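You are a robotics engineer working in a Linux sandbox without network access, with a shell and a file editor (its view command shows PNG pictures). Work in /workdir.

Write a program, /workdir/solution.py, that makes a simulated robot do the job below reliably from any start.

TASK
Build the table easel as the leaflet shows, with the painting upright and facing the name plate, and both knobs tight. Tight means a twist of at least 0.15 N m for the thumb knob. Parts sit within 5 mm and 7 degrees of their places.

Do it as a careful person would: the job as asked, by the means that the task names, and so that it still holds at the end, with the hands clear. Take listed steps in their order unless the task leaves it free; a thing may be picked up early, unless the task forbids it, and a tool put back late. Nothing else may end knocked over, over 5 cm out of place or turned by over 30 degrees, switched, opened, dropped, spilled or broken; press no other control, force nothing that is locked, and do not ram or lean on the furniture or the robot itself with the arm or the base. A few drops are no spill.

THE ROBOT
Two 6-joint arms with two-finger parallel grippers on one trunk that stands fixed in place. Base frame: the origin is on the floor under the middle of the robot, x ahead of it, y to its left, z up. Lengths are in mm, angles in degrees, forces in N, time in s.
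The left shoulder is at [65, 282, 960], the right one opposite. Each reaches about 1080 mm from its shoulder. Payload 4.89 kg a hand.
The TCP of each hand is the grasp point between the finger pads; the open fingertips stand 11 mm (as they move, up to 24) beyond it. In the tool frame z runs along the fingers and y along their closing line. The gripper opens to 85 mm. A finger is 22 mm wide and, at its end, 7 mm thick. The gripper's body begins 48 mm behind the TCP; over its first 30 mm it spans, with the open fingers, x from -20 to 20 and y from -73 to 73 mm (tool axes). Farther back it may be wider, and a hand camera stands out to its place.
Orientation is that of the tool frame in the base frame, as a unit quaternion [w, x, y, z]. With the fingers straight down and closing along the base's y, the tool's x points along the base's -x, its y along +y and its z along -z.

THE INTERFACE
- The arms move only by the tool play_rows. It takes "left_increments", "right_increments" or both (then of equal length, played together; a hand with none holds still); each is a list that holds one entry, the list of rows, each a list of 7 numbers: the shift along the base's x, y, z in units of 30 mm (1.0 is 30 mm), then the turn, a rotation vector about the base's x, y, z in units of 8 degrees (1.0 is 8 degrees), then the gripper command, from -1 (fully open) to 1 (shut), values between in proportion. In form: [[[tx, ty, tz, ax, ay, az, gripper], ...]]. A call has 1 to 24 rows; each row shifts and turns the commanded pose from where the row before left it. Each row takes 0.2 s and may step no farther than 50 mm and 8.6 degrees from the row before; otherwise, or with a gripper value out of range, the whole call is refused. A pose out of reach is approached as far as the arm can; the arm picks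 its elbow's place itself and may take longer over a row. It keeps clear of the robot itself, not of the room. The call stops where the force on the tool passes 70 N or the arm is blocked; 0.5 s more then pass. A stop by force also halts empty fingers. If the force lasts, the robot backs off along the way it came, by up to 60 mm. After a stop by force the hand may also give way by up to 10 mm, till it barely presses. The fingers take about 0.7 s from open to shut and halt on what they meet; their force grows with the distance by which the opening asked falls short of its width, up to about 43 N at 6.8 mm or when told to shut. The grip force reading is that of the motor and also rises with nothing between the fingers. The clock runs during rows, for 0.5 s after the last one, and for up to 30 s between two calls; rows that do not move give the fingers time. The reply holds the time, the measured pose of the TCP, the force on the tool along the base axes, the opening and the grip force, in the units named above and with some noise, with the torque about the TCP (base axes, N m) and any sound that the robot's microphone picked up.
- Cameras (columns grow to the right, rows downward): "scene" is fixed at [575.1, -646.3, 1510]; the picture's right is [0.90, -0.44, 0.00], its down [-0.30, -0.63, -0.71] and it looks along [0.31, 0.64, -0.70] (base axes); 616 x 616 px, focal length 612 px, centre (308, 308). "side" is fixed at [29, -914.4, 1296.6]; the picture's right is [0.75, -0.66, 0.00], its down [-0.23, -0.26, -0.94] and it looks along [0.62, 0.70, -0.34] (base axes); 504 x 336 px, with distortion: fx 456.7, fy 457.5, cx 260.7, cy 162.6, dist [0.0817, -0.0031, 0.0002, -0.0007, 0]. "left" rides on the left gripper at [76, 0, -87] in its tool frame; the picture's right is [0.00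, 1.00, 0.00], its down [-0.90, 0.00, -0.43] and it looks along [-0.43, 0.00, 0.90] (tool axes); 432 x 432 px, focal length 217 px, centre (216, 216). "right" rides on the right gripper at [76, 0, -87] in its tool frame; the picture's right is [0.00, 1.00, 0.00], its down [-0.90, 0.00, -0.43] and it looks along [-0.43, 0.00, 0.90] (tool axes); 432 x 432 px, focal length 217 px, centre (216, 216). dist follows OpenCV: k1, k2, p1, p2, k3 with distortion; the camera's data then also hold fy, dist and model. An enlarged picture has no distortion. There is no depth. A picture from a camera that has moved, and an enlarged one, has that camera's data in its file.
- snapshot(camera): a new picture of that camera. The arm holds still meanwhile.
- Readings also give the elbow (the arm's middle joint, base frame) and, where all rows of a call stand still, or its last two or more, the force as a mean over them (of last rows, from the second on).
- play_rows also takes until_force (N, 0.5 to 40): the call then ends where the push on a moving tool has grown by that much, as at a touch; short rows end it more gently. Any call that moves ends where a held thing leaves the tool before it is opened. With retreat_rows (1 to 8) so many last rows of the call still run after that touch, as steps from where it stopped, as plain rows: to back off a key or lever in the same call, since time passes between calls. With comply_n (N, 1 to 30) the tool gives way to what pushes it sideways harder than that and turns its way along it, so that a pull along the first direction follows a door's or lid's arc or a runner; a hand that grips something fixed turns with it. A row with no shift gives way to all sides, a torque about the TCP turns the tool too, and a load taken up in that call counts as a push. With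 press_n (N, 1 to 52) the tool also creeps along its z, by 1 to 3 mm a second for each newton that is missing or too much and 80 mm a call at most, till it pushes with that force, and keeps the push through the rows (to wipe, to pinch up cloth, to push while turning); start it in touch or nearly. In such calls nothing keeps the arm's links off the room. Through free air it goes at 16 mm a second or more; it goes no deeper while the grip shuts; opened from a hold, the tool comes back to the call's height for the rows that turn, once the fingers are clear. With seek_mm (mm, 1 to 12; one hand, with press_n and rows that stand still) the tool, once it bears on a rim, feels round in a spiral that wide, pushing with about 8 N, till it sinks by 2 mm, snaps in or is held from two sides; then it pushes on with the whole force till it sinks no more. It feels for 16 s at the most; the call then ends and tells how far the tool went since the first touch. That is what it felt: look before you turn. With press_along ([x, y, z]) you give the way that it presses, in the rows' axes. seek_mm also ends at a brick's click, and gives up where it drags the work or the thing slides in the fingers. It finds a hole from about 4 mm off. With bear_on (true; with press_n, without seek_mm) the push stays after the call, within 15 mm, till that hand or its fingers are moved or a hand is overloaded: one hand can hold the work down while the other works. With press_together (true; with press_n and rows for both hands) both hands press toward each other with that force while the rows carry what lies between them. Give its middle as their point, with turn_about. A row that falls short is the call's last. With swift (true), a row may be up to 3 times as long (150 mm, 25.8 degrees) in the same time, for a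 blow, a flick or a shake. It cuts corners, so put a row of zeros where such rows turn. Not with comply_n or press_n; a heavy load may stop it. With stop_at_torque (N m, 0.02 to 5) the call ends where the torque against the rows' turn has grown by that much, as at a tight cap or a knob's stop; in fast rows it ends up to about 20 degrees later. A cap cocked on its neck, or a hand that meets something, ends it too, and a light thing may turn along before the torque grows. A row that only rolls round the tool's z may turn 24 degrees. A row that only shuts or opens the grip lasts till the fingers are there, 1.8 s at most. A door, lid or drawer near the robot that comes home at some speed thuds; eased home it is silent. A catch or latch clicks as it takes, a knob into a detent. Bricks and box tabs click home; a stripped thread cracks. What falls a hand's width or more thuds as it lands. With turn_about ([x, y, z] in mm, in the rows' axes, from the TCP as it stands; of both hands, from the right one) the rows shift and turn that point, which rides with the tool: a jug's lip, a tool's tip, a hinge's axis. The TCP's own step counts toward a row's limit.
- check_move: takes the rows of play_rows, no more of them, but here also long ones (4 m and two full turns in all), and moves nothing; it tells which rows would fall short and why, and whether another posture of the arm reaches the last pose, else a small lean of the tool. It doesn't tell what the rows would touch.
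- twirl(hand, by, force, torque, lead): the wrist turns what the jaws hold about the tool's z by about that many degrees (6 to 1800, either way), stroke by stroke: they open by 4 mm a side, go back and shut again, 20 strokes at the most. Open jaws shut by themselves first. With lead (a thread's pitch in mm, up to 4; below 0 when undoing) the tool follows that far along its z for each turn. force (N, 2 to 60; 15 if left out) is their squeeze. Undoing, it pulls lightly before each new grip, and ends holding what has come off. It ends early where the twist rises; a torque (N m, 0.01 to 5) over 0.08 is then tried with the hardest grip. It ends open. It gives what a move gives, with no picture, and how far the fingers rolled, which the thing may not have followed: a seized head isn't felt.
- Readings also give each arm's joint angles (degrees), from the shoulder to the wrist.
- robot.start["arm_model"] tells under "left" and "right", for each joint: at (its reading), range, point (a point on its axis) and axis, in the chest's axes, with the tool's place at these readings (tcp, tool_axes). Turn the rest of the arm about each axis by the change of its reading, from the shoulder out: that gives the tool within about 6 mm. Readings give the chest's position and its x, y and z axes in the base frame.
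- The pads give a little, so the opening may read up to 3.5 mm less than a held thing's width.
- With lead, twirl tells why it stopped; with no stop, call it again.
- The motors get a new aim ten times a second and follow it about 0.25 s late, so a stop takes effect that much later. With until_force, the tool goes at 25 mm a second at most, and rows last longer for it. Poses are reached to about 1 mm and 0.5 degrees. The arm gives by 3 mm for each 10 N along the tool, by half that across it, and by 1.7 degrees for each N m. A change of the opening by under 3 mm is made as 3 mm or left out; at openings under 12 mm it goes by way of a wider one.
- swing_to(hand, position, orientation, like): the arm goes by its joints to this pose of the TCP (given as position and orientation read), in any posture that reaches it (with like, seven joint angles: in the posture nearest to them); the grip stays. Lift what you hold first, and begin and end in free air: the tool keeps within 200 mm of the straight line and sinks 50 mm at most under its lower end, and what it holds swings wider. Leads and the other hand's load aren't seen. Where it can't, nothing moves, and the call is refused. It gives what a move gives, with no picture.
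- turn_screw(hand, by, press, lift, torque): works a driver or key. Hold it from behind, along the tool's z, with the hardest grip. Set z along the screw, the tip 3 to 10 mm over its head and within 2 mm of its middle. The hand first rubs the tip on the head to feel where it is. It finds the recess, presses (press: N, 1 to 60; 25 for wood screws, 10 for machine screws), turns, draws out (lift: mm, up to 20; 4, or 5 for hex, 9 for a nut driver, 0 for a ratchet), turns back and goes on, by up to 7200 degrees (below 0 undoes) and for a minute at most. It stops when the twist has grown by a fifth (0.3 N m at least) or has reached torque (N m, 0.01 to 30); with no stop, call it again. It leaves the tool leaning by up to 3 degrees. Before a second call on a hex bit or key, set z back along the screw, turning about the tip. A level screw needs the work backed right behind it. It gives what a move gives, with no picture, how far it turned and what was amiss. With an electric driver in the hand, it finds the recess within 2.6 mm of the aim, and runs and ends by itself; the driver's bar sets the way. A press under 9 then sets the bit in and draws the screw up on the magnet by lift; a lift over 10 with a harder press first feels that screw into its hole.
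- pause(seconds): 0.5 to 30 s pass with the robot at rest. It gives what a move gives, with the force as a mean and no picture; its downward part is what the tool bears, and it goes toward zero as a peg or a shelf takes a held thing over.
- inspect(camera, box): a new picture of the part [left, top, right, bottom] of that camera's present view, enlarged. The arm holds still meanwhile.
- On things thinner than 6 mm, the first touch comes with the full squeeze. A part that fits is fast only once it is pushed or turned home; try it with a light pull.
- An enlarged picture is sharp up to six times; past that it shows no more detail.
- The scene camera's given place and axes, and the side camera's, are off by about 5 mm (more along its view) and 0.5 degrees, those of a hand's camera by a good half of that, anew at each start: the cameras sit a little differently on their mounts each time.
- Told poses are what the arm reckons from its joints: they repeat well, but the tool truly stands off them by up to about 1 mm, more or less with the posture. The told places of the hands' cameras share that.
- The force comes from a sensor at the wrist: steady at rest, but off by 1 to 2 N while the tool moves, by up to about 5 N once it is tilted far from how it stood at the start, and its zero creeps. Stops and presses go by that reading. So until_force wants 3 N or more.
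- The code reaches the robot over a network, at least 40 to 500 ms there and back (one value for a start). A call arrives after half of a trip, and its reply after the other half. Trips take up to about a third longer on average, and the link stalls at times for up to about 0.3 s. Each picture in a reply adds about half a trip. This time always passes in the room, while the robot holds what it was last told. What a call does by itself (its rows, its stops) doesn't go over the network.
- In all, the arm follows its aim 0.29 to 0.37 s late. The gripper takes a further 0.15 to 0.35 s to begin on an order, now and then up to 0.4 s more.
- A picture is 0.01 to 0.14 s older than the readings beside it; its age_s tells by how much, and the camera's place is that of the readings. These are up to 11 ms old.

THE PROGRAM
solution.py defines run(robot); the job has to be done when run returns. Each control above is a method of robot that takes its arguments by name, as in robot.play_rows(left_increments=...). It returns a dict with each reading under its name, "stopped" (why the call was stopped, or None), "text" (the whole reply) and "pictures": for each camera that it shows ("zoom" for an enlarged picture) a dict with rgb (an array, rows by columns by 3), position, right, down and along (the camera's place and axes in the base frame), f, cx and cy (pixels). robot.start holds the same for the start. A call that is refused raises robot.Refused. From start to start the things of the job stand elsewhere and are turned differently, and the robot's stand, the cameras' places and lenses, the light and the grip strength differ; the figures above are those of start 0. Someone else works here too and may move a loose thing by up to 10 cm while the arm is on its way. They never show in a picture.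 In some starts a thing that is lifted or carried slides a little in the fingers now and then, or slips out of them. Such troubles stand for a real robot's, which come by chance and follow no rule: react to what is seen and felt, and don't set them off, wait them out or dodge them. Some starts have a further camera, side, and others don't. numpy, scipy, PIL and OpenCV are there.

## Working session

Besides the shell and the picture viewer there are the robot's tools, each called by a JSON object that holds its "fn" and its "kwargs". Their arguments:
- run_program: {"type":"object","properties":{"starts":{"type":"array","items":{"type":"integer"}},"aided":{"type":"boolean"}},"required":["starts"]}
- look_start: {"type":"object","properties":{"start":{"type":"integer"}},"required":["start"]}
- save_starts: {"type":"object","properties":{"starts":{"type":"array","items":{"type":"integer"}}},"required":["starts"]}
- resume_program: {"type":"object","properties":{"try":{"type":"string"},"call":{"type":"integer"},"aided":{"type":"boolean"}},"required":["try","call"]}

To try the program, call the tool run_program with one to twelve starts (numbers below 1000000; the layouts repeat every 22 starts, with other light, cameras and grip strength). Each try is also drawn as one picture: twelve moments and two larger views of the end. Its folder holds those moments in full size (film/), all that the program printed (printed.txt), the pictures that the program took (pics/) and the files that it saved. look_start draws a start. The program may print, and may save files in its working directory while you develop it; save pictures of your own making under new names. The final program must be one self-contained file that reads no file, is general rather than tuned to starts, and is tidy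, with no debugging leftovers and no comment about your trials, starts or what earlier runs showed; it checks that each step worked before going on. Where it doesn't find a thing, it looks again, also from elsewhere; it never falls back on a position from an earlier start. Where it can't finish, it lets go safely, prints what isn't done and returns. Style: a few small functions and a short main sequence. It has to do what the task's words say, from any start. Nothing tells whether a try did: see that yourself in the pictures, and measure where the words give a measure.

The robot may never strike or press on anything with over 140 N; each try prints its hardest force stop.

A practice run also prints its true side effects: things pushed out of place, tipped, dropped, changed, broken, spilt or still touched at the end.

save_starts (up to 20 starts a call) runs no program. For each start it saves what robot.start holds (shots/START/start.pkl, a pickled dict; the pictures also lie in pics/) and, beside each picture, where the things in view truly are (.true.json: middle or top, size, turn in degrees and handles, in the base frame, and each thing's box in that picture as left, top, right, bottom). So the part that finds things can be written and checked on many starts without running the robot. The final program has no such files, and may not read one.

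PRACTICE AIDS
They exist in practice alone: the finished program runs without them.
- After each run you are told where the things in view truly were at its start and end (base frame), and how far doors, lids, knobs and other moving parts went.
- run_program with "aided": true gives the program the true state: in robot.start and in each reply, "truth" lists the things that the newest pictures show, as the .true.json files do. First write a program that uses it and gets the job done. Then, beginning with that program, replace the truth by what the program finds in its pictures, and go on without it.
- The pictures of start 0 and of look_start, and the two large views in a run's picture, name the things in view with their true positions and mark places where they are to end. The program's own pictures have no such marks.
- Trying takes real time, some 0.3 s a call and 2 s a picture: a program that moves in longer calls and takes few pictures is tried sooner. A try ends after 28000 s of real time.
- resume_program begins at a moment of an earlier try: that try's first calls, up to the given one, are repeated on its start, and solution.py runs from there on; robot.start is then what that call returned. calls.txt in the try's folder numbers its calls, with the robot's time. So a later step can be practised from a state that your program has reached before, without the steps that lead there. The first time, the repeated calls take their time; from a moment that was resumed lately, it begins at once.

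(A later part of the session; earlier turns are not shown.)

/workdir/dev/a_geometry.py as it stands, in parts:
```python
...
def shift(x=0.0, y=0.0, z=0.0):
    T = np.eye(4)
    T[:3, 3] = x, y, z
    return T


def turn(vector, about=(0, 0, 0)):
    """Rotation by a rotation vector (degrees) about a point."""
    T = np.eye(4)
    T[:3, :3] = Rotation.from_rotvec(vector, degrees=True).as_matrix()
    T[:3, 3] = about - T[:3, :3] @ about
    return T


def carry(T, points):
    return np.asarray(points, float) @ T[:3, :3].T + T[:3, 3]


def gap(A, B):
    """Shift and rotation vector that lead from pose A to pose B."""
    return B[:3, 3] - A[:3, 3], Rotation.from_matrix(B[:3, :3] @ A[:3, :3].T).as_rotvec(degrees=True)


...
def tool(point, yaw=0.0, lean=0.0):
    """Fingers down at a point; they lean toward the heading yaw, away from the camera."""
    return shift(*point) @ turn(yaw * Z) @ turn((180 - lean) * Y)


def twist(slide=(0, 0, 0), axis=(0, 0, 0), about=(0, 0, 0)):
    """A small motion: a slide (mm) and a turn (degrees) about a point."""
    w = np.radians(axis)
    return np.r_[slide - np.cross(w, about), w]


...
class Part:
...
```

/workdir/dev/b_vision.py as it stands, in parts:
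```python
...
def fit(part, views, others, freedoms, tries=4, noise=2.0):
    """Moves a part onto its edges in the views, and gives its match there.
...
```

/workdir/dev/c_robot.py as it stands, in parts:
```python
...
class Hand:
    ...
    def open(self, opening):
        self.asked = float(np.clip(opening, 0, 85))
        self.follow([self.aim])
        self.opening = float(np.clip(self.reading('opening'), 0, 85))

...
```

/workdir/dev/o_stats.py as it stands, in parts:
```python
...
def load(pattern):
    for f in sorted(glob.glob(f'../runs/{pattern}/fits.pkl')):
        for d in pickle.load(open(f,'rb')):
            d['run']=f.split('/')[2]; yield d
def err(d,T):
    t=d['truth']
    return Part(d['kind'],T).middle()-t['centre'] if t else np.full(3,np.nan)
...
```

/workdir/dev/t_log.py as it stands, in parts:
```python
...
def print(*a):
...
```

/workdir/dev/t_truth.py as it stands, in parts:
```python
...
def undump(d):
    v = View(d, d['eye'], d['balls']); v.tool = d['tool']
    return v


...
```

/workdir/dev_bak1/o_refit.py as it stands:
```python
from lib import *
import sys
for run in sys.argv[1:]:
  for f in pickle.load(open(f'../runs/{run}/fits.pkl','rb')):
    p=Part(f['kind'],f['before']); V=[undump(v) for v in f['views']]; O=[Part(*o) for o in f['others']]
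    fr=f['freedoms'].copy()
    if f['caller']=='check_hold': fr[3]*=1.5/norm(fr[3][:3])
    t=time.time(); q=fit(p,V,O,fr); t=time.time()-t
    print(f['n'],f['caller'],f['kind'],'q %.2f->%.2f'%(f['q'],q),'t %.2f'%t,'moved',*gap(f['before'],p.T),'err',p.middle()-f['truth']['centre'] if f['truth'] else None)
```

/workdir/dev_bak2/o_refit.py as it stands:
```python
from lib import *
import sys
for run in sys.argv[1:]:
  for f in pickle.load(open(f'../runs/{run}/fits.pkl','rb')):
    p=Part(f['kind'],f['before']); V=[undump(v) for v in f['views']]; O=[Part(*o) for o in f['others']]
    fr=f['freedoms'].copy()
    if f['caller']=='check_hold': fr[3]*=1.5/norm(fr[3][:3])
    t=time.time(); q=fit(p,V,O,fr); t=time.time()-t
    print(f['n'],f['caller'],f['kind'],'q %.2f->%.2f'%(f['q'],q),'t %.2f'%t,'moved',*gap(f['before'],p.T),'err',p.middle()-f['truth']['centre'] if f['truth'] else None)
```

```bash
cd /workdir/dev; cat f_*.py g_*.py t_truth.py t_log.py t_job.py t_resume.py t_x.py lib.py
```

```text
# ---------------------------------------------------------------- looking

def calibrate(hand):
    """Finds how the hand's camera truly sits; tries other backgrounds if the fingers don't stand out."""
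    lens = true_lens(hand.picture, hand.mount)
    for x, y in ((730, 280), (730, 500), (600, 400)):
        if lens is None:
            hand.travel(tool((x, hand.side * y, 1080)), rest=2)
            lens = true_lens(hand.cell.robot.snapshot(camera=hand.name)['pictures'][hand.name], hand.mount)
    if lens is None:
        raise Trouble(f'the {hand.name} camera does not show its fingers clearly')
    hand.lens = lens


def take_stock(cell):
    """Looks over the whole table, and once more from other places if a part is missing."""
    views = []
    for x, places in ((730, (500, 280, 60)), (790, (400, 170, -30))):
        for hand, y in product(cell.hands, places):
            hand.travel(tool((x, hand.side * y, 1080), 0, 5), rest=2)
            views.append(hand.look())
        overhead = Overhead(views)
        if not identify(cell, overhead):
            break
    missing = [name for name in ('base', *SEATS) if name not in cell.parts]
    if missing:
        raise Trouble(f'not found: {", ".join(missing)}')
    cell.table = table_extent(overhead, cell.others())


def standoffs(hand, T):
    """Free poses a little short of T, from which the camera sees what lies there."""
    solids = hand.cell.solids()
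    poses = [shift(z=up) @ T @ shift(z=-back) for back, up in ((55, 30), (30, 50), (75, 15), (0, 75), (25, 30))]
    return [pose for pose in poses if hand.room(pose, solids, hand.asked) > 6] + [shift(z=LIFT) @ T]


def locate(hand, part, T, mm=7.0, degrees=5.0):
    """Refits a part from a little short of the tool pose T, and tells whether it is there."""
    others, poses = hand.cell.others(part), standoffs(hand, T)
    for pose in poses[:1] + poses[-2:-1]:
        hand.travel(pose, rest=2)
        guess, view = Part(part.kind, part.T), hand.look(part.points(), mm + 8)
        if fit(guess, [view], others, lying(guess, mm, 15 if part.kind in ('collar', 'knob') else degrees)) > 0.5:
            part.T = guess.T
            return True
    return False


def check_hold(hand):
    """Refits the held part, which may have slid or swung between the pads."""
    part = hand.held
    view = hand.look(part.points(), 10)
    y, pads = view.tool[:3, 1], carry(view.tool, (0, 0, 12))
    x, swing = np.cross(y, Z), 6 if SIZE[part.kind][0] > 50 else 2
    part.T = view.tool @ hand.hold
    freedoms = [twist(2 * x), twist(2 * y), twist(7 * Z), twist(axis=0.4 * x, about=pads),
                twist(axis=swing * y, about=pads), twist(axis=(3 if part.kind == 'knob' else 0.4) * Z, about=pads)]
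    if fit(part, [view], hand.cell.others(part), freedoms) > 0.45:
        hand.hold = inv(view.tool) @ part.T
    part.T = view.tool @ hand.hold


# ---------------------------------------------------------------- handling

def take(hand, part, grip):
    """Shuts the fingers on a part after a close look at it."""
    hand.asked = hand.opening = grip.open
    if not locate(hand, part, part.T @ grip.T):
        raise Trouble(f'the {part.kind} is not where it was', part)
    goal = part.T @ grip.T
    hand.move(shift(z=24) @ goal, rest=1)
    hand.follow(line(hand.aim, goal, 5), rest=1, until_force=8)
    short = hand.pose()[2, 3] - goal[2, 3]
    if short < 2.5:
        hand.open(0)
    if short >= 2.5 or abs(hand.opening - grip.width + 1) > 3.5:
        let_go(hand, grip.open)
        raise Trouble(f'the fingers missed the {part.kind}', part)


def let_go(hand, opening, rise=LIFT):
    hand.held = None
    hand.open(opening)
    hand.move(shift(z=rise) @ hand.aim, 20)


def pick(hand, part, grip):
    take(hand, part, grip)
    hand.held, hand.hold, hand.source = part, inv(grip.T), part.T
    hand.move(shift(z=LIFT) @ hand.aim, 10)


def put_down(hand, spot):
    """Sets the held part down on the table, or back in its block."""
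    part = hand.held
    hand.travel(shift(z=LIFT) @ spot @ inv(hand.hold), rest=1)
    check_hold(hand)
    hand.move(shift(z=22) @ spot @ inv(hand.hold), rest=1)
    hand.follow(line(hand.aim, shift(z=-27) @ hand.aim, 4), until_force=5)
    part.T = spot
    let_go(hand, hand.opening + 12)


def drag(cell, part, goal):
    """Slides a part that is too wide or too far to lift; it is held by one of its holes."""
    for _ in range(4):
        _, hand, grip = plan_drag(cell, part, goal)
        if hand is None:
            raise Trouble(f'the {part.kind} cannot be drawn nearer')
        take(hand, part, grip)
        hold = inv(part.T) @ hand.aim
        hand.glide([T @ hold for T in line(part.T, goal, 12, 3)], rest=1)
        part.T = goal
        let_go(hand, grip.open, 15)
        if not locate(hand, part, goal @ grip.T, 20, 12):
            raise Trouble(f'the {part.kind} did not follow the hand', part)
        d, r = gap(part.T, goal)
        if norm(d) < 12 and norm(r) < 6:
            return


def relocate(cell, name, site):
    """Moves a flat part to a free place from which it can be seated."""
    part = cell.parts[name]
    spot, hand, grip = plan_relocation(cell, name, site)
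    if spot is None:
        raise Trouble(f'the {name} is out of reach')
    if hand is None:
        drag(cell, part, spot)
    else:
        pick(hand, part, grip)
        put_down(hand, spot)


def place_base(cell):
    """Draws the base to where both arms reach it; parts in the way are set aside."""
    site, away = choose_site(cell)
    for name in SEATS:
        if cell.parts[name] in away:
            relocate(cell, name, site)
    if site is not cell.parts['base'].T:
        drag(cell, cell.parts['base'], site)


# ---------------------------------------------------------------- seating

def bearers(name):
    """The parts that lead this one to its seat, with points that mark where it enters them."""
    kind, _, number = name.partition(' ')
    if kind in ('post', 'plate'):
        return {'base': oblong(*SIZE[kind][:2], 30, *SEATS[name][:2])}
    if kind in ('painting', 'crest'):
        return {'ledge': oblong(133, 10, 18)} if kind == 'painting' else {'rail': MORTISE + 12 * Z}
    top = np.r_[oblong(10, 10, SHOULDER), [186.5 * Z]]
    return {f'post {n}': top for n in number or '12'}


def vantage(hand, near, marks, tried):
    """The free pose, close to this one and not yet tried, from which the camera best sees these points."""
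    cell, part = hand.cell, hand.held
    solids, load = cell.solids(but=[part]), carry(hand.hold, OUTLINE[part.kind])
    aside = near[:3, 1]
    ahead = np.cross(aside, Z)
    best = (-1e9, near)
    for x, y, z, lean in product((0, 40, 80, 120), (25, -25, 45, -45, 70, -70), (0, 40, 90), (0, 20)):
        T = shift(*x * ahead + y * aside + z * Z) @ near @ turn(-lean * Y)
        cost = (norm((T - near)[:3, 3]) + 3 * lean + norm((T - hand.aim)[:3, 3]) / 10) / 400
        cost += any(norm((T - old)[:3, 3]) < 35 for old in tried)
        if 1 - cost > best[0] and hand.room(T, solids, load=load) > 8:
            view = View(hand.picture, T @ hand.lens, hand.occluders(T))
            hidden = Solids([*cell.others(part), Part(part.kind, T @ hand.hold)]).hide
            seen = [view.shows(marks + d, 25) & ~hidden(view.eye[:3, 3], marks + d) for d in (3 * aside, -3 * aside)]
            best = max(best, (np.mean(seen) - cost, T), key=lambda option: option[0])
    tried.append(best[1])
    return best[1]


def sight_bearer(hand, part, marks):
    """Refits the part of the easel that the next one goes onto, and tells whether it is there."""
    guess = Part(part.kind, part.T)
    if part.kind == 'post':
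        top = part.at(z=175)
        guess.T = shift(*top[:2], TABLE + SOCKET) @ turn(heading(part.T) * Z)
        freedoms = [twist(5 * X), twist(5 * Y), twist(axis=3 * Z, about=top), twist(0.7 * Z),
                    twist(axis=0.5 * X, about=top), twist(axis=0.5 * Y, about=top)]
        views = [hand.look(marks, 18)]
    else:
        freedoms, views = lying(part, 6, 3), [hand.look(part.points(), 8), hand.look(marks, 25)]
        freedoms[3] = twist(Z)
    if fit(guess, views, hand.cell.others(part), freedoms) < 0.45:
        return False
    part.T = guess.T
    return True


def seat_and_mouth(cell, name):
    """Poses of a part in its seat and where it begins to enter."""
    base, leads = cell.parts['base'].T, [cell.parts[n] for n in bearers(name)]
    seat, lead = base @ shift(*SEATS[name]), leads[0]
    entry = TABLE + ENTRY[kind_of(name)]
    if lead.kind == 'base':
        return seat, shift(z=entry - TABLE - SEATS[name][2]) @ seat
    poses = []
    for height in (TABLE + SEATS[name][2], entry):
        points = np.array([part.at(z=height - part.T[2, 3]) for part in leads])
        along = points[0] - points[1] if len(leads) == 2 else lead.T[:3, 0]
        off = (np.degrees(np.arctan2(along[1], along[0])) - heading(base) + 45) % 90 - 45
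        poses.append(shift(*points.mean(0)[:2], height) @ turn((heading(base) + off) * Z))
    return poses


def hover(hand, name, yaw, tried):
    """Brings the held part beside its place, so that the camera sees both, and refits them."""
    cell = hand.cell
    near = shift(z=22) @ seat_and_mouth(cell, name)[1] @ turn(yaw * Z) @ inv(hand.hold)
    for bearer, marks in bearers(name).items():
        marks = carry(cell.parts[bearer].T, marks)
        hand.travel(vantage(hand, near, marks, tried), rest=2)
        if not sight_bearer(hand, cell.parts[bearer], marks):
            return False
    check_hold(hand)
    return True


PECKS = [(0, 0), (0, 1), (0, -1), (1, 0), (-1, 0), (1, 1), (-1, -1), (1, -1), (-1, 1), (0, 2), (0, -2)]


def withdraw(hand, mouth, height):
    """Lifts the held part straight up to this height over the mouth."""
    hand.move(shift(z=max(0, mouth[2, 3] + height - hand.held.T[2, 3])) @ hand.aim, 10)


def peck(hand, seat, mouth, nudge):
    """Lowers the held part from above the mouth till it bears, and gives its height over the seat."""
    offset, back = shift(*mouth[:3, :3] @ (*nudge, 0)), inv(hand.hold)
    withdraw(hand, mouth, 4)
    hand.move(offset @ shift(z=4) @ mouth @ back, rest=2)
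    hand.follow(line(hand.aim, offset @ shift(z=-5) @ seat @ back, 4), until_force=8)
    return hand.held.T[2, 3] - seat[2, 3]


def lower(hand, name, yaw, pecks):
    """Lowers the held part into its seat; tries round about while it stands on a rim."""
    kind = hand.held.kind
    seat, mouth = (T @ turn(yaw * Z) for T in seat_and_mouth(hand.cell, name))
    hand.travel(shift(z=16) @ mouth @ inv(hand.hold))
    limit = peck(hand, seat, mouth, (5, 0)) - 1.3 if kind == 'knob' else 3.5
    step = 0.9 if kind in ('crest', 'plate') else 1.5
    if any(peck(hand, seat, mouth, np.multiply(nudge, step)) < limit for nudge in pecks):
        return True
    withdraw(hand, mouth, 16)
    return False


def tighten(hand):
    """Screws the held knob down till the twist is well over what counts as tight."""
    knob, hand.held = hand.held, None
    for _ in range(6):
        stopped = hand.note(hand.cell.robot.twirl(hand=hand.name, by=1800, force=20, torque=0.22, lead=1.0))
        hand.aim = hand.pose()
        if stopped:
            break
    if 'torque asked' not in (stopped or ''):
        raise Trouble('the knob did not screw on', knob)


def install(cell, name):
    """One step of the leaflet: fetches a part, seats it, and looks whether it stays there."""
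    part, site = cell.parts[name], cell.parts['base'].T
    if part.kind in FLAT and plan_seating(cell, name, site)[1] is None:
        relocate(cell, name, site)
    _, hand, grip, goal = plan_seating(cell, name, site)
    if hand is None:
        raise Trouble(f'the {name} is out of reach')
    yaw, tried = heading(inv(site) @ goal), []
    pick(hand, part, grip)
    if not any(hover(hand, name, yaw, tried) and lower(hand, name, yaw, PECKS[:n]) for n in (5, 11, 11)):
        raise Trouble(f'the {name} does not go in')
    rise = ENTRY[part.kind] + TABLE - part.T[2, 3] + 22
    if part.kind == 'knob':
        tighten(hand)
    let_go(hand, grip.width + 8, rise)
    part.T = seat_and_mouth(cell, name)[0] @ turn(yaw * Z)
    if not locate(hand, part, part.T @ grip.T, 3, 3):
        raise Trouble(f'the {name} is not in its seat', part)
    cell.seated.append(name)


# ---------------------------------------------------------------- the whole job

def clear_hands(cell):
    """Puts back whatever is held, and takes both hands away from the table."""
    for hand in cell.hands:
        if hand.held:
            put_down(hand, hand.source)
    for hand in sorted(cell.hands, key=lambda hand: -norm((hand.aim - hand.home)[:3, 3])):
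        hand.travel(hand.home)
        hand.open(85)


def see_through(cell, names, step, *arguments):
    """Does a step; after a mishap it looks over the table anew and tries again."""
    for _ in range(5):
        try:
            return step(cell, *arguments)
        except Trouble as trouble:
            print(f'Trying again: {trouble}.')
            clear_hands(cell)
            cell.parts = {name: part for name, part in cell.parts.items() if part is not trouble.lost}
            take_stock(cell)
            if names and all(name in cell.seated for name in names):
                return None
    raise Trouble('the same step went wrong five times')


def run(robot):
    cell = Cell(robot)
    try:
        for hand in cell.hands:
            calibrate(hand)
        take_stock(cell)
        see_through(cell, [], place_base)
        for name in SEATS:
            see_through(cell, [name], install, name)
        clear_hands(cell)
        print('The easel is built.')
    except (Trouble, robot.Refused) as trouble:
        print(f'Not done: {", ".join(name for name in SEATS if name not in cell.seated)} ({trouble}).')
        clear_hands(cell)


NAMES = {'easel base': 'base', 'easel post': 'post', 'collar': 'collar', 'easel ledge': 'ledge', 'panel painting': 'painting',
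         'clamp bar': 'bar', 'top rail': 'rail', 'sun crest': 'crest', 'stamped name plate': 'plate', 'thumb knob': 'knob',
         'post block': 'post block', 'panel block': 'panel block'}


def true_parts(things):
    parts = {}
    for t in things:
        kind = NAMES.get(t['name'])
        if kind:
            name = kind
            if kind in ('post', 'collar', 'knob'):
                name = kind + (' 2' if kind + ' 1' in parts else ' 1')
            parts[name] = Part(kind, shift(*t['centre'][:2], t['foot_top_z'][0]) @ turn((t['yaw'] + 15 * (kind == 'knob')) * Z))
    if 'panel block' not in parts and 'plate' in parts and 'painting' in parts:
        parts['panel block'] = Part('panel block', shift(*(parts['plate'].at() + parts['painting'].at())[:2] / 2, 740) @ turn(heading(parts['plate'].T) * Z))
    if 'post block' not in parts and 'crest' in parts:
        parts['post block'] = Part('post block', shift(*parts['crest'].at()[:2], 740) @ turn(heading(parts['crest'].T) * Z))
    return parts


def dump(view):
    return dict(rgb=view.rgb, eye=view.eye, balls=view.balls, f=view.f, cx=view.centre[0] + .5, cy=view.centre[1] + .5, tool=getattr(view, 'tool', None))


def undump(d):
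    v = View(d, d['eye'], d['balls']); v.tool = d['tool']
    return v


def overlay(view, parts, others=(), scale=1, color=(0, 255, 0)):
    im = cv2.resize(view.rgb, None, fx=scale, fy=scale, interpolation=cv2.INTER_CUBIC)
    for p in parts:
        pts, _ = visible_edges(p, view, [o for o in others if o is not p])
        for u, v in (view.project(pts) + .5) * scale - .5:
            cv2.circle(im, (int(round(u * 16)), int(round(v * 16))), 12, color, -1, cv2.LINE_AA, 4)
    return im


def restore(cell, st):
    cell.parts = {n: Part(k, T) for n, (k, T) in st['parts'].items()}
    cell.table, cell.seated = st['table'], list(st['seated'])
    for h, d in zip(cell.hands, st['hands']):
        for k, v in d.items():
            setattr(h, k, v)


import pickle, time as _time
np.set_printoptions(precision=2, suppress=True, linewidth=170)
_print, _log = print, []


def print(*a):
    text = ' '.join(map(str, a))
    if not _log:
        _log.append(open('log.txt', 'w'))
    _log[0].write(text + '\n'); _log[0].flush()
    if text.startswith(('Trying', 'Not done', 'The easel')):
        _print(text[:200])


DEV = dict(truth={}, n=0, cell=None, depth=0, fits=[], calls=0)


def _true_of(part):
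    best = None
    for t in DEV['truth'].values():
        if NAMES.get(t['name']) == part.kind:
            d = norm(np.array(t['centre']) - part.middle())
            if best is None or d < best[0]:
                best = (d, t)


class Spy:
    def __init__(self, robot):
        self._r, self.start, self.Refused = robot, robot.start, robot.Refused
        self._note(robot.start)

    def _note(self, reply):
        if reply.get('truth'):
            DEV['truth'] = dict(enumerate(reply['truth']))

    def __getattr__(self, name):
        def call(**kw):
            reply = getattr(self._r, name)(**kw)
            DEV['calls'] += 1
            self._note(reply)
            if reply.get('stopped'):
                h = 'left' if 'left_increments' in kw or kw.get('hand') == 'left' else 'right'
                print('      [%d] stop:' % DEV['calls'], reply['stopped'][:70], 'F', reply.get(h + '_force'), 'M', reply.get(h + '_moment'), 'op', reply.get(h + '_opening'))
            if name == 'twirl':
                print('   twirl', reply['fingers rolled'], reply['strokes'], reply['stopped'], reply['time_s'], reply[kw['hand'] + '_position'])
            if 'sound' in reply.get('text', '').lower() or 'thud' in reply.get('text', ''):
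                print('      [%d] heard:' % DEV['calls'], [l for l in reply['text'].splitlines() if 'sound' in l.lower() or 'thud' in l])
            return reply
        return call


_fit = fit


def fit(part, views, others, freedoms, **kw):
    before = part.T
    q = _fit(part, views, others, freedoms, **kw)
    import sys
    caller = sys._getframe(1).f_code.co_name
    if caller == '<genexpr>': caller = sys._getframe(2).f_code.co_name
    if caller in ('locate', 'check_hold', 'sight_bearer', 'verify', 'refit'):
        d, r = gap(before, part.T)
        t = _true_of(part)
        err = (part.middle() - t['centre']) if t else None
        DEV['n'] += 1
        print('    fit#%d [%d] t=%.0f %s %s q=%.2f moved' % (DEV['n'], DEV['calls'], DEV['cell'].readings.get('time_s', 0), caller, part.kind, q), d, r, 'err', err, t and 'yaw %.1f/%s z%s' % (heading(part.T), t['yaw'], t['foot_top_z']))
        im = overlay(views[0], [part], others, 2 if views[0].rgb.shape[0] < 500 else 1)
        cv2.imwrite('f%03d_%s.jpg' % (DEV['n'], part.kind.replace(' ', '')), im[:, :, ::-1])
        DEV['fits'].append(dict(n=DEV['n'], caller=caller, kind=part.kind, before=before, after=part.T, q=q, views=[dump(v) for v in views],
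                                others=[(o.kind, o.T) for o in others], freedoms=np.array(freedoms), truth=t))
    return q


def save_state(cell, tag):
    state = dict(parts={n: (p.kind, p.T) for n, p in cell.parts.items()}, table=cell.table, seated=list(cell.seated), calls=DEV['calls'], start={k: v for k, v in cell.robot.start.items()},
                 hands=[dict(aim=h.aim, lens=h.lens, mount=h.mount, opening=h.opening, asked=h.asked, picture={k: v for k, v in h.picture.items()}) for h in cell.hands])
    pickle.dump(state, open('state_%s.pkl' % tag.replace(' ', ''), 'wb'))
    print('== state', tag, 'call', DEV['calls'], 't', cell.readings.get('time_s'))


_follow = Hand.follow


def _logged_follow(self, poses, rest=0, **options):
    r = _follow(self, poses, rest, **options)
    d, w = gap(self.aim, self.pose())
    if (norm(d) > 1.2 or norm(w) > 0.4) and (rest or options) or norm(d) > 6:
        print('      [%d] off aim' % DEV['calls'], d, w, 'rest', rest, options, 'F', self.reading('force'))
    return r


Hand.follow = _logged_follow


_peck, _install, _take_stock, _pick, _drag, _see, _choose = peck, install, take_stock, pick, drag, see_through, choose_site


def peck(hand, seat, mouth, nudge):
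    h = _peck(hand, seat, mouth, nudge)
    print('   peck', np.round(nudge, 1), 'above seat %.1f' % h)
    return h


def pick(hand, part, grip):
    print('  pick', part.kind, hand.name, 'lean', grip.lean, 'at', part.at(), round(heading(part.T)))
    return _pick(hand, part, grip)


def drag(cell, part, goal):
    print('  drag', part.kind, part.at(), round(heading(part.T)), '->', goal[:2, 3], round(heading(goal)))
    return _drag(cell, part, goal)


def take_stock(cell):
    DEV['n'] += 1
    if cell.parts:
        cv2.imwrite('f%03d_lost.jpg' % DEV['n'], cell.look().rgb[:, :, ::-1])
        for t in DEV['truth'].values():
            if t['name'] in NAMES and (t.get('tilt') or 0) > 3:
                print('   TILTED', t)
        save_state(cell, 'lost%d' % DEV['n'])
    try:
        _take_stock(cell)
    finally:
        errs = [(round(norm(p.middle() - _true_of(p)['centre']), 1), n) for n, p in cell.parts.items() if _true_of(p)]
        print('  stock', sorted(errs)[::-1][:4], len(cell.parts), 'table', None if cell.table is None else cell.table.ravel())


def see_through(cell, names, step, *arguments):
    _see(cell, names, step, *arguments)
    save_state(cell, names[0] if names else 'site')


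_run, _Cell = run, Cell


class Cell(_Cell):
    def __init__(self, robot):
        super().__init__(robot)
        DEV['cell'] = self


def run(robot):
    try:
        _run(Spy(robot))
    except BaseException:
        import traceback
        print(traceback.format_exc())
        raise
    finally:
        pickle.dump(DEV['fits'], open('fits.pkl', 'wb'))


def run(robot):
    st = pickle.load(open('/workdir/runs/' + RESUME, 'rb'))
    robot = Spy(robot)
    DEV['calls'] = st['calls']
    robot.start = st.get('start') or pickle.load(open('/workdir/shots/0/start.pkl', 'rb'))
    cell = DEV['cell'] = Cell(robot)
    restore(cell, st)
    cell.readings.update(robot.pause(seconds=0.5))
    try:
        job(cell)
    except Trouble as e:
        print('TROUBLE', e)
    finally:
        pickle.dump(DEV['fits'], open('fits.pkl', 'wb'))

RESUME = '009_start0/state_bar.pkl'
def job(cell):
    for name in list(SEATS)[7:]:
        try_install(cell, name)
        save_state(cell, name)
import glob, os
_d=os.path.dirname(os.path.abspath(__file__))
for _f in sorted(glob.glob(_d+'/[a-h]_*.py'))+[_d+'/t_truth.py']:
    exec(compile(open(_f).read(),_f,'exec'))
import pickle, time
from PIL import Image
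np.set_printoptions(precision=2,suppress=True,linewidth=160)
def sheet(ims,cols,f='/tmp/m.png'):
    h=max(i.shape[0] for i in ims); w=max(i.shape[1] for i in ims)
    M=np.zeros((-(-len(ims)//cols)*h,cols*w,3),'u1')
    for k,i in enumerate(ims): M[k//cols*h:k//cols*h+i.shape[0],k%cols*w:k%cols*w+i.shape[1]]=i
    Image.fromarray(M).save(f)
class _R: pass
def load_state(f):
    st=pickle.load(open(f,'rb')); r=_R(); r.start=pickle.load(open(_d+'/../shots/0/start.pkl','rb'))
    cell=Cell(r); restore(cell,st); return cell
```

View /workdir/start0/pics/000_scene.png

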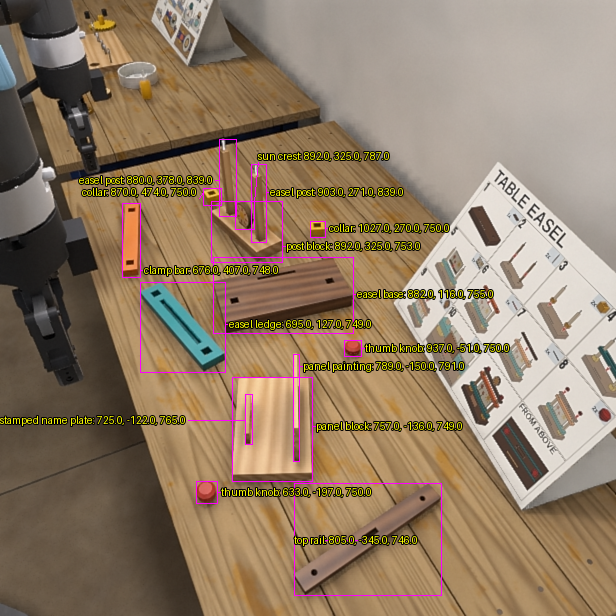

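```bash
cd /workdir; ls; ls runs | head -80; cat brief.sh; cat dev/o_s.py dev/o_plan.py dev/o_stud.py; ls runs/016_start10 | head -30
```

```text
__pycache__
brief.sh
dev
dev_bak1
dev_bak2
mont.py
pics
runs
shots
solution.py
start0
002_start0
003_start0
004_start8
005_start13
006_start22
007_start0
007_start12
007_start3
007_start4
008_start0
009_start0
010_start0
011_start0
012_start0
013_start0
014_start1
014_start2
015_start14
015_start16
015_start18
015_start19
015_start23
015_start25
015_start30
015_start34
015_start35
015_start44
015_start46
015_start48
016_start10
016_start11
016_start15
016_start17
016_start5
016_start6
016_start66
016_start67
016_start69
016_start7
016_start84
016_start9
#!/bin/bash
# brief.sh RUN from-pattern to-pattern
sed -n "/$2/,/${3:-ZZZZ}/p" /workdir/runs/$1/log.txt | grep -v -e "off aim" -e "force on the tool changed" -e "== state lost" | sed 's/np.float64//g; s/  */ /g; s/moved \(\[[^]]*\]\) \[[^]]*\]/mv \1/; s/.size.: \[[^]]*\], //' | awk '/peck/{printf "%s%s", (p?" ":"  pecks "), $NF; p=1; next} {if(p)print ""; p=0; print}' | cut -c1-150
from lib import *
import glob,sys
S=(44,23,46,25,48,30,34,35,14,16,18,19); C={}; ims=[]
class R: pass
for s in S:
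    D=pickle.load(open(f'../runs/015_start{s}/data.pkl','rb'))
    r=R(); r.start=D['start']; cell=Cell(r); DEBUG.clear()
    t=time.time(); V=[undump(d) for d in D['survey']]; O=Overhead(V); P=true_parts(D['truth']); out=[]
    miss=identify(cell,O); t=time.time()-t
    worst=[]
    for n,p in cell.parts.items():
        if n=='leaflet': continue
        tr=min((q for q in P.values() if q.kind==p.kind),key=lambda q:norm(q.at()-p.at()))
        per={'knob':30,'collar':90,'post':90,'base':360,'plate':360,'painting':360,'panel block':360}.get(p.kind,180)
        worst.append((round(norm(tr.at()-p.at()),1),round(abs((heading(p.T)-heading(tr.T)+per/2)%per-per/2),1),n))
    print(s,'%.0fs'%t,miss,max(worst),sorted(worst,key=lambda w:-w[1])[:3])
    for n in ('base','post block','panel block'):
        d=sorted([x for x in DEBUG if x[0]==n],key=lambda x:-(x[2]+np.mean(x[3] if len(x[3]) else x[2])+x[1]))
        print('    ',[(x[1],x[2],x[3].tolist()) for x in d[:4]])
from lib import *
import sys, json, glob
class R: pass
LEAF={0:(1128,-210,-6),1:(1078,-140,3),2:(1141,-190,-3),3:(1183,-127,0),4:(1138,-210,6),8:(1098,-328,15),12:(1143,-75,-3),13:(1141,-212,3),14:(1141,-185,-3),16:(1111,-360,-3),18:(1118,-190,-3),19:(1131,-265,-3)}
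def layout(s):
    r=R(); r.start=pickle.load(open(f'../shots/{s}/start.pkl','rb')); cell=Cell(r)
    th={}
    for f in glob.glob(f'../shots/{s}/pics/*.true.json'):
        d=json.load(open(f)); d=d if isinstance(d,list) else d.get('things',d)
        for t in d: th[(t['name'],tuple(t['centre']))]=t
    cell.parts=true_parts(list(th.values()))
    pts=np.vstack([p.points() for p in cell.parts.values()]); cell.table=np.array([pts.min(0)[:2],pts.max(0)[:2]])+[[-8],[8]]
    TB=pickle.load(open('tables.pkl','rb')); mid=(cell.table[0][1]+cell.table[1][1])/2
    cell.table=TB[s] if s in TB else np.array([[578,mid-600],[1050,mid+600]])
    if s in LEAF: cell.parts['leaflet']=Part('leaflet',shift(*LEAF[s][:2],TABLE)@turn(LEAF[s][2]*Z))
    return cell
if __name__=='__main__':
  for s in map(int,sys.argv[1:]):
    cell=layout(s); t=time.time()
    try: site,away=choose_site(cell)
    except Trouble as e: print(s,e); continue
    names=[n for n,p in cell.parts.items() if p in away]; out=[]
    print(s,'%.0fs'%(time.time()-t),'site',site[:2,3],round(heading(site)),'from',cell.parts['base'].at()[:2],round(heading(cell.parts['base'].T)),names)
    def reloc(n):
        t=time.time(); part=cell.parts[n]
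        spot,hand,grip=plan_relocation(cell,n,site)
        if spot is not None:
            out.append('[%s %s %s/%.0f -> %s/%.0f %.0fs]'%(n,'carry' if hand else 'DRAG',part.T[:2,3],heading(part.T),spot[:2,3],heading(spot),time.time()-t)); part.T=spot; return
        out.append('[%s STUCK %.0fs]'%(n,time.time()-t))
    for n in names: reloc(n)
    cell.parts['base'].T=site
    for n in SEATS:
        c,h,g,goal=plan_seating(cell,n,site)
        if h is None: reloc(n); c,h,g,goal=plan_seating(cell,n,site)
        out.append('%s:%s%s/%.0f'%(n[:3],h and h.name[0],g and g.lean,c)); cell.parts[n].T=site@shift(*SEATS[n])
    print('    ',' '.join(out))
from o_stats import *
ims=[]; R=[]
L=list(load('016_*'))
for k,d in enumerate(L):
    if d['caller']=='sight_bearer' and d['kind']=='post' and any(k=='rail' and T[2,3]>900 for k,T in d['others']) and norm(err(d,d['before']))<12 and d['run']!='016_start6x':
        views=[undump(v) for v in d['views']]; others=[Part(*o) for o in d['others']]; post=Part('post',d['before'])
        rail=[o for o in others if o.kind=='rail'][0]; rest=[o for o in others if o is not rail]+[post]
        hole=lambda:min((rail.at(x) for x in (SPAN,-SPAN)),key=lambda p:norm(p-post.at(z=166)))
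        h=hole(); fr=[twist(6*X),twist(6*Y),twist(axis=2*Z,about=h),twist(0.7*Z)]
        qr=fit(rail,views,rest,fr); h=hole()
        post.T=shift(*h[:2],h[2]-SHOULDER)@turn(heading(post.T)*Z)
        q=fit(post,views,others,[twist(1.2*X),twist(1.2*Y),twist(0.3*Z)])
        R.append((qr,q,norm(post.at(z=166)[:2]-h[:2]),post.at()[2]-746))
        print(d['run'][4:],d['n'],np.array(R[-1]),'vs old',(post.at(z=180)-carry(d['after'],(0,0,180)))[:2],round(d['q'],2))
        im=overlay(views[0],[post],others,2); 
        for u,v in (views[0].project(visible_edges(rail,views[0],rest)[0])+.5)*2-.5: cv2.circle(im,(int(u),int(v)),1,(255,0,0),-1)
        c=((views[0].project(post.at(z=182)[None])[0])*2).astype(int); im=np.pad(im,((120,120),(120,120),(0,0)))[c[1]:c[1]+240,c[0]:c[0]+240]; ims.append(im)
sheet(ims[:32],8)
calls.txt
f002_ledge.jpg
f003_ledge.jpg
f004_base.jpg
f005_base.jpg
f006_post.jpg
f007_base.jpg
f008_post.jpg
f009_post.jpg
f010_post.jpg
f011_base.jpg
f012_post.jpg
f013_post.jpg
f014_collar.jpg
f015_post.jpg
f016_collar.jpg
f017_collar.jpg
f018_collar.jpg
f019_post.jpg
f020_collar.jpg
f021_collar.jpg
f022_ledge.jpg
f023_post.jpg
f024_post.jpg
f025_ledge.jpg
f026_ledge.jpg
f027_painting.jpg
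f028_ledge.jpg
f029_painting.jpg
f030_painting.jpg
```

```bash
cd /workdir/dev; cat o_stats.py o_refit.py o_show.py; python - <<'E'
import pickle
F=pickle.load(open('../runs/016_start5/fits.pkl','rb'))
print(F[20]['truth'])
E
cat ../runs/016_start5/printed.txt | head -20; cat ../runs/016_start15/printed.txt | head
```

```text
from lib import *
import glob,sys,collections
def load(pattern):
    for f in sorted(glob.glob(f'../runs/{pattern}/fits.pkl')):
        for d in pickle.load(open(f,'rb')):
            d['run']=f.split('/')[2]; yield d
def err(d,T):
    t=d['truth']
    return Part(d['kind'],T).middle()-t['centre'] if t else np.full(3,np.nan)
if __name__=='__main__':
    G=collections.defaultdict(list)
    for d in load(sys.argv[1]):
        if d['truth'] and norm(err(d,d['before']))<14 and (d['truth'].get('tilt') or 0)<10:
            G[d['caller'],d['kind']].append((d['q'],norm(err(d,d['after'])[:2]),abs(err(d,d['after'])[2])))
    for k in sorted(G):
        a=np.array(G[k]); print('%-13s %-9s n=%3d q'%(*k,len(a)),np.percentile(a[:,0],(0,10,50)),'xy',np.percentile(a[:,1],(50,90,100)),'z',np.percentile(a[:,2],(50,90,100)))
from o_stats import *
def redo(d):
    views=[undump(v) for v in d['views']]; others=[Part(*o) for o in d['others']]; part=Part(d['kind'],d['before']); fr=d['freedoms']
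    if d['caller']=='sight_bearer' and d['kind']=='post':
        top=part.at(z=175)
        fr=[twist(5 * X), twist(5 * Y), twist(axis=3 * Z, about=top), twist(0.7 * Z),twist(axis=1.5 * X, about=top), twist(axis=1.5 * Y, about=top)]
    if d['caller']=='sight_bearer' and d['kind']=='base':
        part.T=shift(*part.at()[:2],TABLE)@turn(heading(part.T)*Z)
    if d['caller']=='check_hold':
        view=views[0]; y, pads = view.tool[:3, 1], carry(view.tool, (0, 0, 12)); x=np.cross(y,Z)
        fit(part,views,others,[twist(5*x),twist(14*Z),twist(axis=8*y,about=pads)])
        fr=[twist(2*x),twist(2*y),twist(2*Z),twist(axis=0.4 * x, about=pads),twist(axis=2 * y, about=pads), twist(axis=(3 if part.kind == 'knob' else 0.4) * Z, about=pads)]
    q=fit(part,views,others,fr)
    return q,part,views,others
if __name__=='__main__':
    G=collections.defaultdict(list); t=time.time(); bad=[]
    for d in load(sys.argv[1]):
        if d['caller'] in sys.argv[2].split(',') and d['truth'] and norm(err(d,d['before']))<16 and (d['truth'].get('tilt') or 0)<10:
            railed=any(k=='rail' and T[2,3]>900 for k,T in d['others']) and d['kind']=='post'
            q,part,views,others=redo(d); e=err(d,part.T)
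            G[d['caller'],d['kind']+'+'*railed].append((q,norm(e[:2]),abs(e[2])))
            if not railed and (q<0.55 or norm(e[:2])>2.8 or abs(e[2])>2.2): bad.append((d['run'],d['n'],d['kind'],round(q,2),e.round(1),round(d['q'],2),err(d,d['after']).round(1)))
    for k in sorted(G):
        a=np.array(G[k]); print('%-13s %-9s n=%3d q'%(*k,len(a)),np.percentile(a[:,0],(0,10,50)),'xy',np.percentile(a[:,1],(50,90,100)),'z',np.percentile(a[:,2],(50,90,100)))
    for b in bad: print(*b)
    print(time.time()-t)
from o_refit import *
ims=[]
for a in sys.argv[1:]:
    run,n=a.split(':')
    d=[d for d in load(run) if d['n']==int(n)][0]
    q,part,views,others=redo(d); print(a,q,err(d,part.T),d['truth'],part.at(),views[-1].rgb.shape)
    ims.append(cv2.resize(overlay(views[-1],[part],others,2),(700,700),interpolation=cv2.INTER_AREA))
sheet(ims,min(3,len(ims)))
{'name': 'easel ledge', 'centre': [700.0, 250.0, 749.0], 'size': [220.0, 42.0, 18.0], 'yaw': -90.0, 'tilt': 0, 'foot_top_z': [740.0, 758.0]}
Trying again: the rail slipped out of the fingers.
Trying again: the plate slipped out of the fingers.
Trying again: the plate is not where it was.
Trying again: the plate is not where it was.
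Trying again: the plate is not where it was.
Trying again: the plate is not where it was.
Not done: plate (the same step went wrong five times).
Trying again: the bar slipped out of the fingers.
Not done: bar, rail, knob 1, knob 2, crest, plate (not found: bar).
```

```bash
cd /workdir/dev; cat > o_hold.py <<'E'
from o_stats import *
rng=np.random.default_rng(1)
G=collections.defaultdict(list); t=time.time(); bad=[]
for d in load('016_*'):
    if d['caller']=='check_hold' and d['truth'] and norm(err(d,d['after']))<10:
        views=[undump(v) for v in d['views']]; others=[Part(*o) for o in d['others']]; view=views[0]
        y, pads = view.tool[:3, 1], carry(view.tool, (0, 0, 12)); x=np.cross(y,Z)
        res=[]
        for k in range(2):
            part=Part(d['kind'],d['before'])
            if k: part.T=shift(z=rng.uniform(3,9))@turn(rng.uniform(-7,7)*y,pads)@res[0][1]
            fit(part,views,others,[twist(2*x),twist(12*Z),twist(axis=8*y,about=pads)],tries=8)
            fr=[twist(1.5*x),twist(1.5*y),twist(1.5*Z),twist(axis=0.4 * x, about=pads),twist(axis=1.5 * y, about=pads), twist(axis=(3 if part.kind == 'knob' else 0.4) * Z, about=pads)]
            q=fit(part,views,others,fr); res.append((q,part.T))
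        e=err(d,res[0][1]); tilt=np.degrees(np.arccos(min(1,res[0][1][2,2]))); dd,rr=gap(res[0][1],res[1][1])
        G[d['kind']].append((res[0][0],norm(e[:2]),abs(e[2]),abs(tilt-d['truth']['tilt']),norm(dd),norm(rr)))
        if d['truth']['tilt']>1 or abs(tilt-d['truth']['tilt'])>1.5 or norm(dd)>1.5 or norm(rr)>1.5 or norm(gap(d['before'],res[0][1])[0])>2.5: bad.append((d['run'][4:],d['n'],d['kind'],round(res[0][0],2),'mv',gap(d['before'],res[0][1])[0].round(1),'e',e.round(1),'tilt',round(tilt,1),d['truth']['tilt'],'pert',dd.round(1),round(norm(rr),1),round(res[1][0],2)))
for k in sorted(G):
    a=np.array(G[k]); print('%-9s n=%3d q'%(k,len(a)),np.percentile(a[:,0],(0,10,50)),*[s for i,n in enumerate(('xy','z','tilt','pd','pr')) for s in (n,np.percentile(a[:,i+1],(50,90,100)))])
for b in bad: print(*b)
print(time.time()-t)
E
python o_hold.py
```

```text
bar       n= 15 q [0.92 0.94 0.97] xy [0.43 1.57 1.72] z [0.57 1.42 4.98] tilt [0.39 1.24 1.94] pd [0.01 0.03 0.05] pr [0.02 0.05 0.07]
collar    n= 24 q [0.66 0.69 0.72] xy [0.82 1.58 1.84] z [0.47 1.23 1.32] tilt [0.57 3.28 4.55] pd [0.04 1.06 4.21] pr [ 0.09  3.83 15.91]
crest     n=  5 q [0.63 0.68 0.76] xy [0.84 1.1  1.24] z [0.56 0.81 0.92] tilt [0.49 3.42 4.21] pd [0.07 0.15 0.15] pr [0.12 0.16 0.16]
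knob      n= 25 q [0.38 0.77 0.91] xy [0.99 1.74 2.41] z [0.59 1.06 1.63] tilt [ 0.39  1.07 27.35] pd [0.03 0.27 1.03] pr [ 0.19  0.61 15.39]
ledge     n= 19 q [0.9  0.94 0.98] xy [0.94 2.1  2.25] z [0.45 0.82 0.97] tilt [0.41 0.88 1.71] pd [0.02 0.06 0.2 ] pr [0.08 0.2  0.26]
painting  n= 14 q [0.87 0.88 0.95] xy [1.29 1.93 2.39] z [0.93 2.68 4.26] tilt [0.52 0.74 0.81] pd [0.04 0.58 2.62] pr [0.04 0.66 1.13]
plate     n=  5 q [0.9  0.92 0.95] xy [1.62 3.2  3.26] z [0.71 1.28 1.49] tilt [0.57 1.12 1.41] pd [0.01 0.02 0.02] pr [0.04 0.12 0.15]
post      n= 25 q [0.79 0.8  0.88] xy [0.77 1.2  1.28] z [0.63 1.59 1.93] tilt [0.21 0.48 1.65] pd [0.03 0.07 0.13] pr [0.03 0.05 0.06]
rail      n= 12 q [0.84 0.84 0.91] xy [0.89 1.8  2.73] z [0.57 1.1  1.43] tilt [0.47 0.76 0.95] pd [0.04 0.52 0.64] pr [0.06 0.25 0.93]
start10 8 post 0.89 mv [-5.5  0.2  2.4] e [-0.1  0.8  1.6] tilt 1.6 2 pert [ 0. -0. -0.] 0.1 0.89
start10 12 post 0.81 mv [-6.4  0.2  1.3] e [ 1.   0.1 -0.5] tilt 1.6 1 pert [-0.  -0.   0.1] 0.0 0.81
start11 12 post 0.79 mv [-3.4  2.4  3.6] e [-0.4  0.1  1.9] tilt 1.7 0 pert [-0. -0. -0.] 0.0 0.8
start11 16 post 0.86 mv [-2.4  1.5  0.4] e [-0.8  1.  -0.3] tilt 1.1 1 pert [-0. -0.  0.] 0.0 0.86
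start11 24 collar 0.73 mv [ 0.8 -0.8 -0. ] e [-0.3  0.9 -0.4] tilt 0.5 0 pert [-2.7  2.3 -2.3] 15.9 0.79
start11 55 crest 0.63 mv [1.5 1.6 1. ] e [ 0.1 -0.6  0. ] tilt 4.2 0 pert [ 0.1 -0.1  0. ] 0.2 0.66
start15 28 painting 0.95 mv [ 2.5 -0.5  0.1] e [0.  0.1 1.1] tilt 0.4 0 pert [-0.1  0.   0.1] 0.3 0.95
start17 39 rail 0.91 mv [-1.6 -2.1  0.8] e [-0.9  0.6  1.1] tilt 0.2 1 pert [-0. -0. -0.] 0.0 0.91
start5 3 ledge 0.96 mv [ 0.1 -0.2 -0.3] e [-0.   0.9  0.5] tilt 0.3 2 pert [ 0.   0.  -0.2] 0.2 0.9
start5 8 post 0.8 mv [-1.2  2.4 -0.3] e [-0.   0.2  0.1] tilt 0.6 1 pert [-0.  0.  0.] 0.0 0.8
start5 12 post 0.84 mv [-2.8 -1.4 -1.3] e [0.6 0.3 0.4] tilt 0.9 1 pert [-0.  0.  0.] 0.0 0.84
start5 34 bar 0.92 mv [0.4 0.3 3. ] e [-0.1  0.2  5. ] tilt 2.5 1 pert [-0.  0. -0.] 0.0 0.92
start5 51 knob 0.78 mv [-0.1  0.1  1.5] e [1.1 1.3 0.3] tilt 0.9 2 pert [-0.1 -0.2 -0.1] 0.6 0.88
start5 55 crest 0.76 mv [-0.8  1.9  0.3] e [ 0.2 -0.1  0.6] tilt 2.2 0 pert [0.1 0.  0. ] 0.1 0.76
start6 10 post 0.93 mv [-1.2 -0.7 -5.5] e [-0.4 -0.1  0.8] tilt 0.2 0 pert [-0.  -0.   0.1] 0.0 0.94
start6 12 post 0.93 mv [ 1.   0.7 -3.9] e [-0.  -0.3 -0.1] tilt 0.8 1 pert [-0.  0. -0.] 0.0 0.93
start6 22 collar 0.83 mv [ 2.2  0.2 -0.1] e [ 0.1  0.3 -0.4] tilt 0.7 0 pert [-2.1 -0.2 -1.5] 8.9 0.78
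start6 37 painting 0.89 mv [ 0.6 -5.3  0.1] e [-0.9 -0.6  3.1] tilt 4.6 5 pert [ 0.1 -1.1 -2.4] 0.8 0.91
start6 39 painting 0.96 mv [ 1.2 -6.9 -2.6] e [-1.6 -1.3  1.3] tilt 5.7 6 pert [ 0.  0. -0.] 0.0 0.97
start6 52 rail 0.92 mv [-0.1  0.3  1.8] e [-1.3 -1.1  0.8] tilt 6.6 7 pert [ 0. -0.  0.] 0.1 0.92
start6 55 rail 0.89 mv [-0.1  0.1 -4.2] e [-1.2 -0.7 -0.3] tilt 1.0 0 pert [0.1 0.5 0.4] 0.9 0.88
start6 66 knob 0.38 mv [ 1.8 -0.1 -1.3] e [ 0.5 -0.6 -0.7] tilt 0.7 28 pert [ 0.5  0.2 -0.3] 2.3 0.46
start66 8 post 0.93 mv [-1.5  2.3  0.1] e [-0.2  1.2  0.6] tilt 0.9 1 pert [-0.   0.   0.1] 0.1 0.93
start66 12 post 0.93 mv [-1.6  2.9 -0.2] e [-0.4  1.   0. ] tilt 0.8 1 pert [-0.   0.   0.1] 0.0 0.93
start66 16 collar 0.66 mv [-0.1  0.  -0.5] e [-0.1  1.  -1. ] tilt 4.5 0 pert [-0.1 -0.3  1.2] 5.1 0.69
start69 6 post 0.95 mv [-2.7 -0.4 -2. ] e [-0.3 -0.2  1.5] tilt 0.8 1 pert [-0.  0.  0.] 0.0 0.95
start69 25 ledge 0.99 mv [ 0.1 -0.4 -2.9] e [-1.1  0.3  0.4] tilt 3.0 3 pert [-0. -0. -0.] 0.1 0.99
start69 39 rail 0.84 mv [ 0.3 -0.8 -4.4] e [ 0.5 -2.7 -0.3] tilt 1.8 1 pert [-0.1  0.5 -0.2] 0.3 0.83
start69 43 knob 0.77 mv [ 0.  -0.1  1.2] e [-0.  -2.4  1.3] tilt 1.0 2 pert [ 0.1  0.2 -0.2] 0.6 0.88
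start7 10 post 0.85 mv [-2.6 -0.9  1.1] e [-0.4 -1.1  0.7] tilt 0.8 1 pert [-0. -0.  0.] 0.0 0.85
start7 18 collar 0.68 mv [-0.1  0.1 -2.6] e [-0.5  0.1  0.5] tilt 1.7 2 pert [-0. -0.  0.] 0.0 0.67
start7 33 painting 0.95 mv [-2.5  6.4 -3. ] e [-1.5 -0.7  0.9] tilt 5.0 5 pert [-0.2  0.4 -0.6] 1.1 0.97
start7 41 bar 0.99 mv [ 0.3 -0.7  1.1] e [-0.  -0.2  1.4] tilt 5.1 5 pert [ 0. -0.  0.] 0.0 0.99
start7 53 knob 0.84 mv [-0.4 -0.   2.8] e [-0.2 -0.6  0.7] tilt 5.2 5 pert [-0.   0.   0.1] 0.1 0.84
start7 59 knob 0.39 mv [-0.6  1.5  2. ] e [-0.3  0.9  1.6] tilt 2.9 19 pert [-0.3  0.8 -0.6] 15.4 0.79
start9 12 post 0.86 mv [-1.1  1.4 -5.8] e [-0.5  0.2  0.7] tilt 0.2 0 pert [ 0. -0.  0.] 0.0 0.86
start9 14 post 0.88 mv [ 0.1 -0.8 -3.5] e [-0.1 -0.3  0.6] tilt 0.7 1 pert [-0. -0.  0.] 0.0 0.88
start9 16 post 0.87 mv [ 0.9 -0.3 -2.9] e [-1.1 -0.   0.3] tilt 0.7 1 pert [ 0.  -0.  -0.1] 0.0 0.87
start9 20 collar 0.74 mv [ 0.4 -0.3 -1. ] e [-0.4 -0.3 -1.2] tilt 4.2 0 pert [ 0. -0. -0.] 0.1 0.75
start9 26 collar 0.78 mv [-0.3 -0.1 -2. ] e [-1.3 -0.3 -0.3] tilt 5.5 1 pert [-0.1 -0.   0.1] 0.1 0.78
start9 31 ledge 0.98 mv [-0.4  0.6 -3.7] e [-0.   0.3 -0.2] tilt 2.6 2 pert [-0. -0. -0.] 0.1 0.98
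start9 49 bar 0.99 mv [-0.6  0.9  1.3] e [-0.8  0.   0.6] tilt 7.4 7 pert [0. 0. 0.] 0.0 0.99
start9 69 bar 0.95 mv [ 0.3 -0.5 -0.1] e [-0.4 -0.4  0.1] tilt 1.9 0 pert [-0. -0. -0.] 0.1 0.96
232.5518822669983
```

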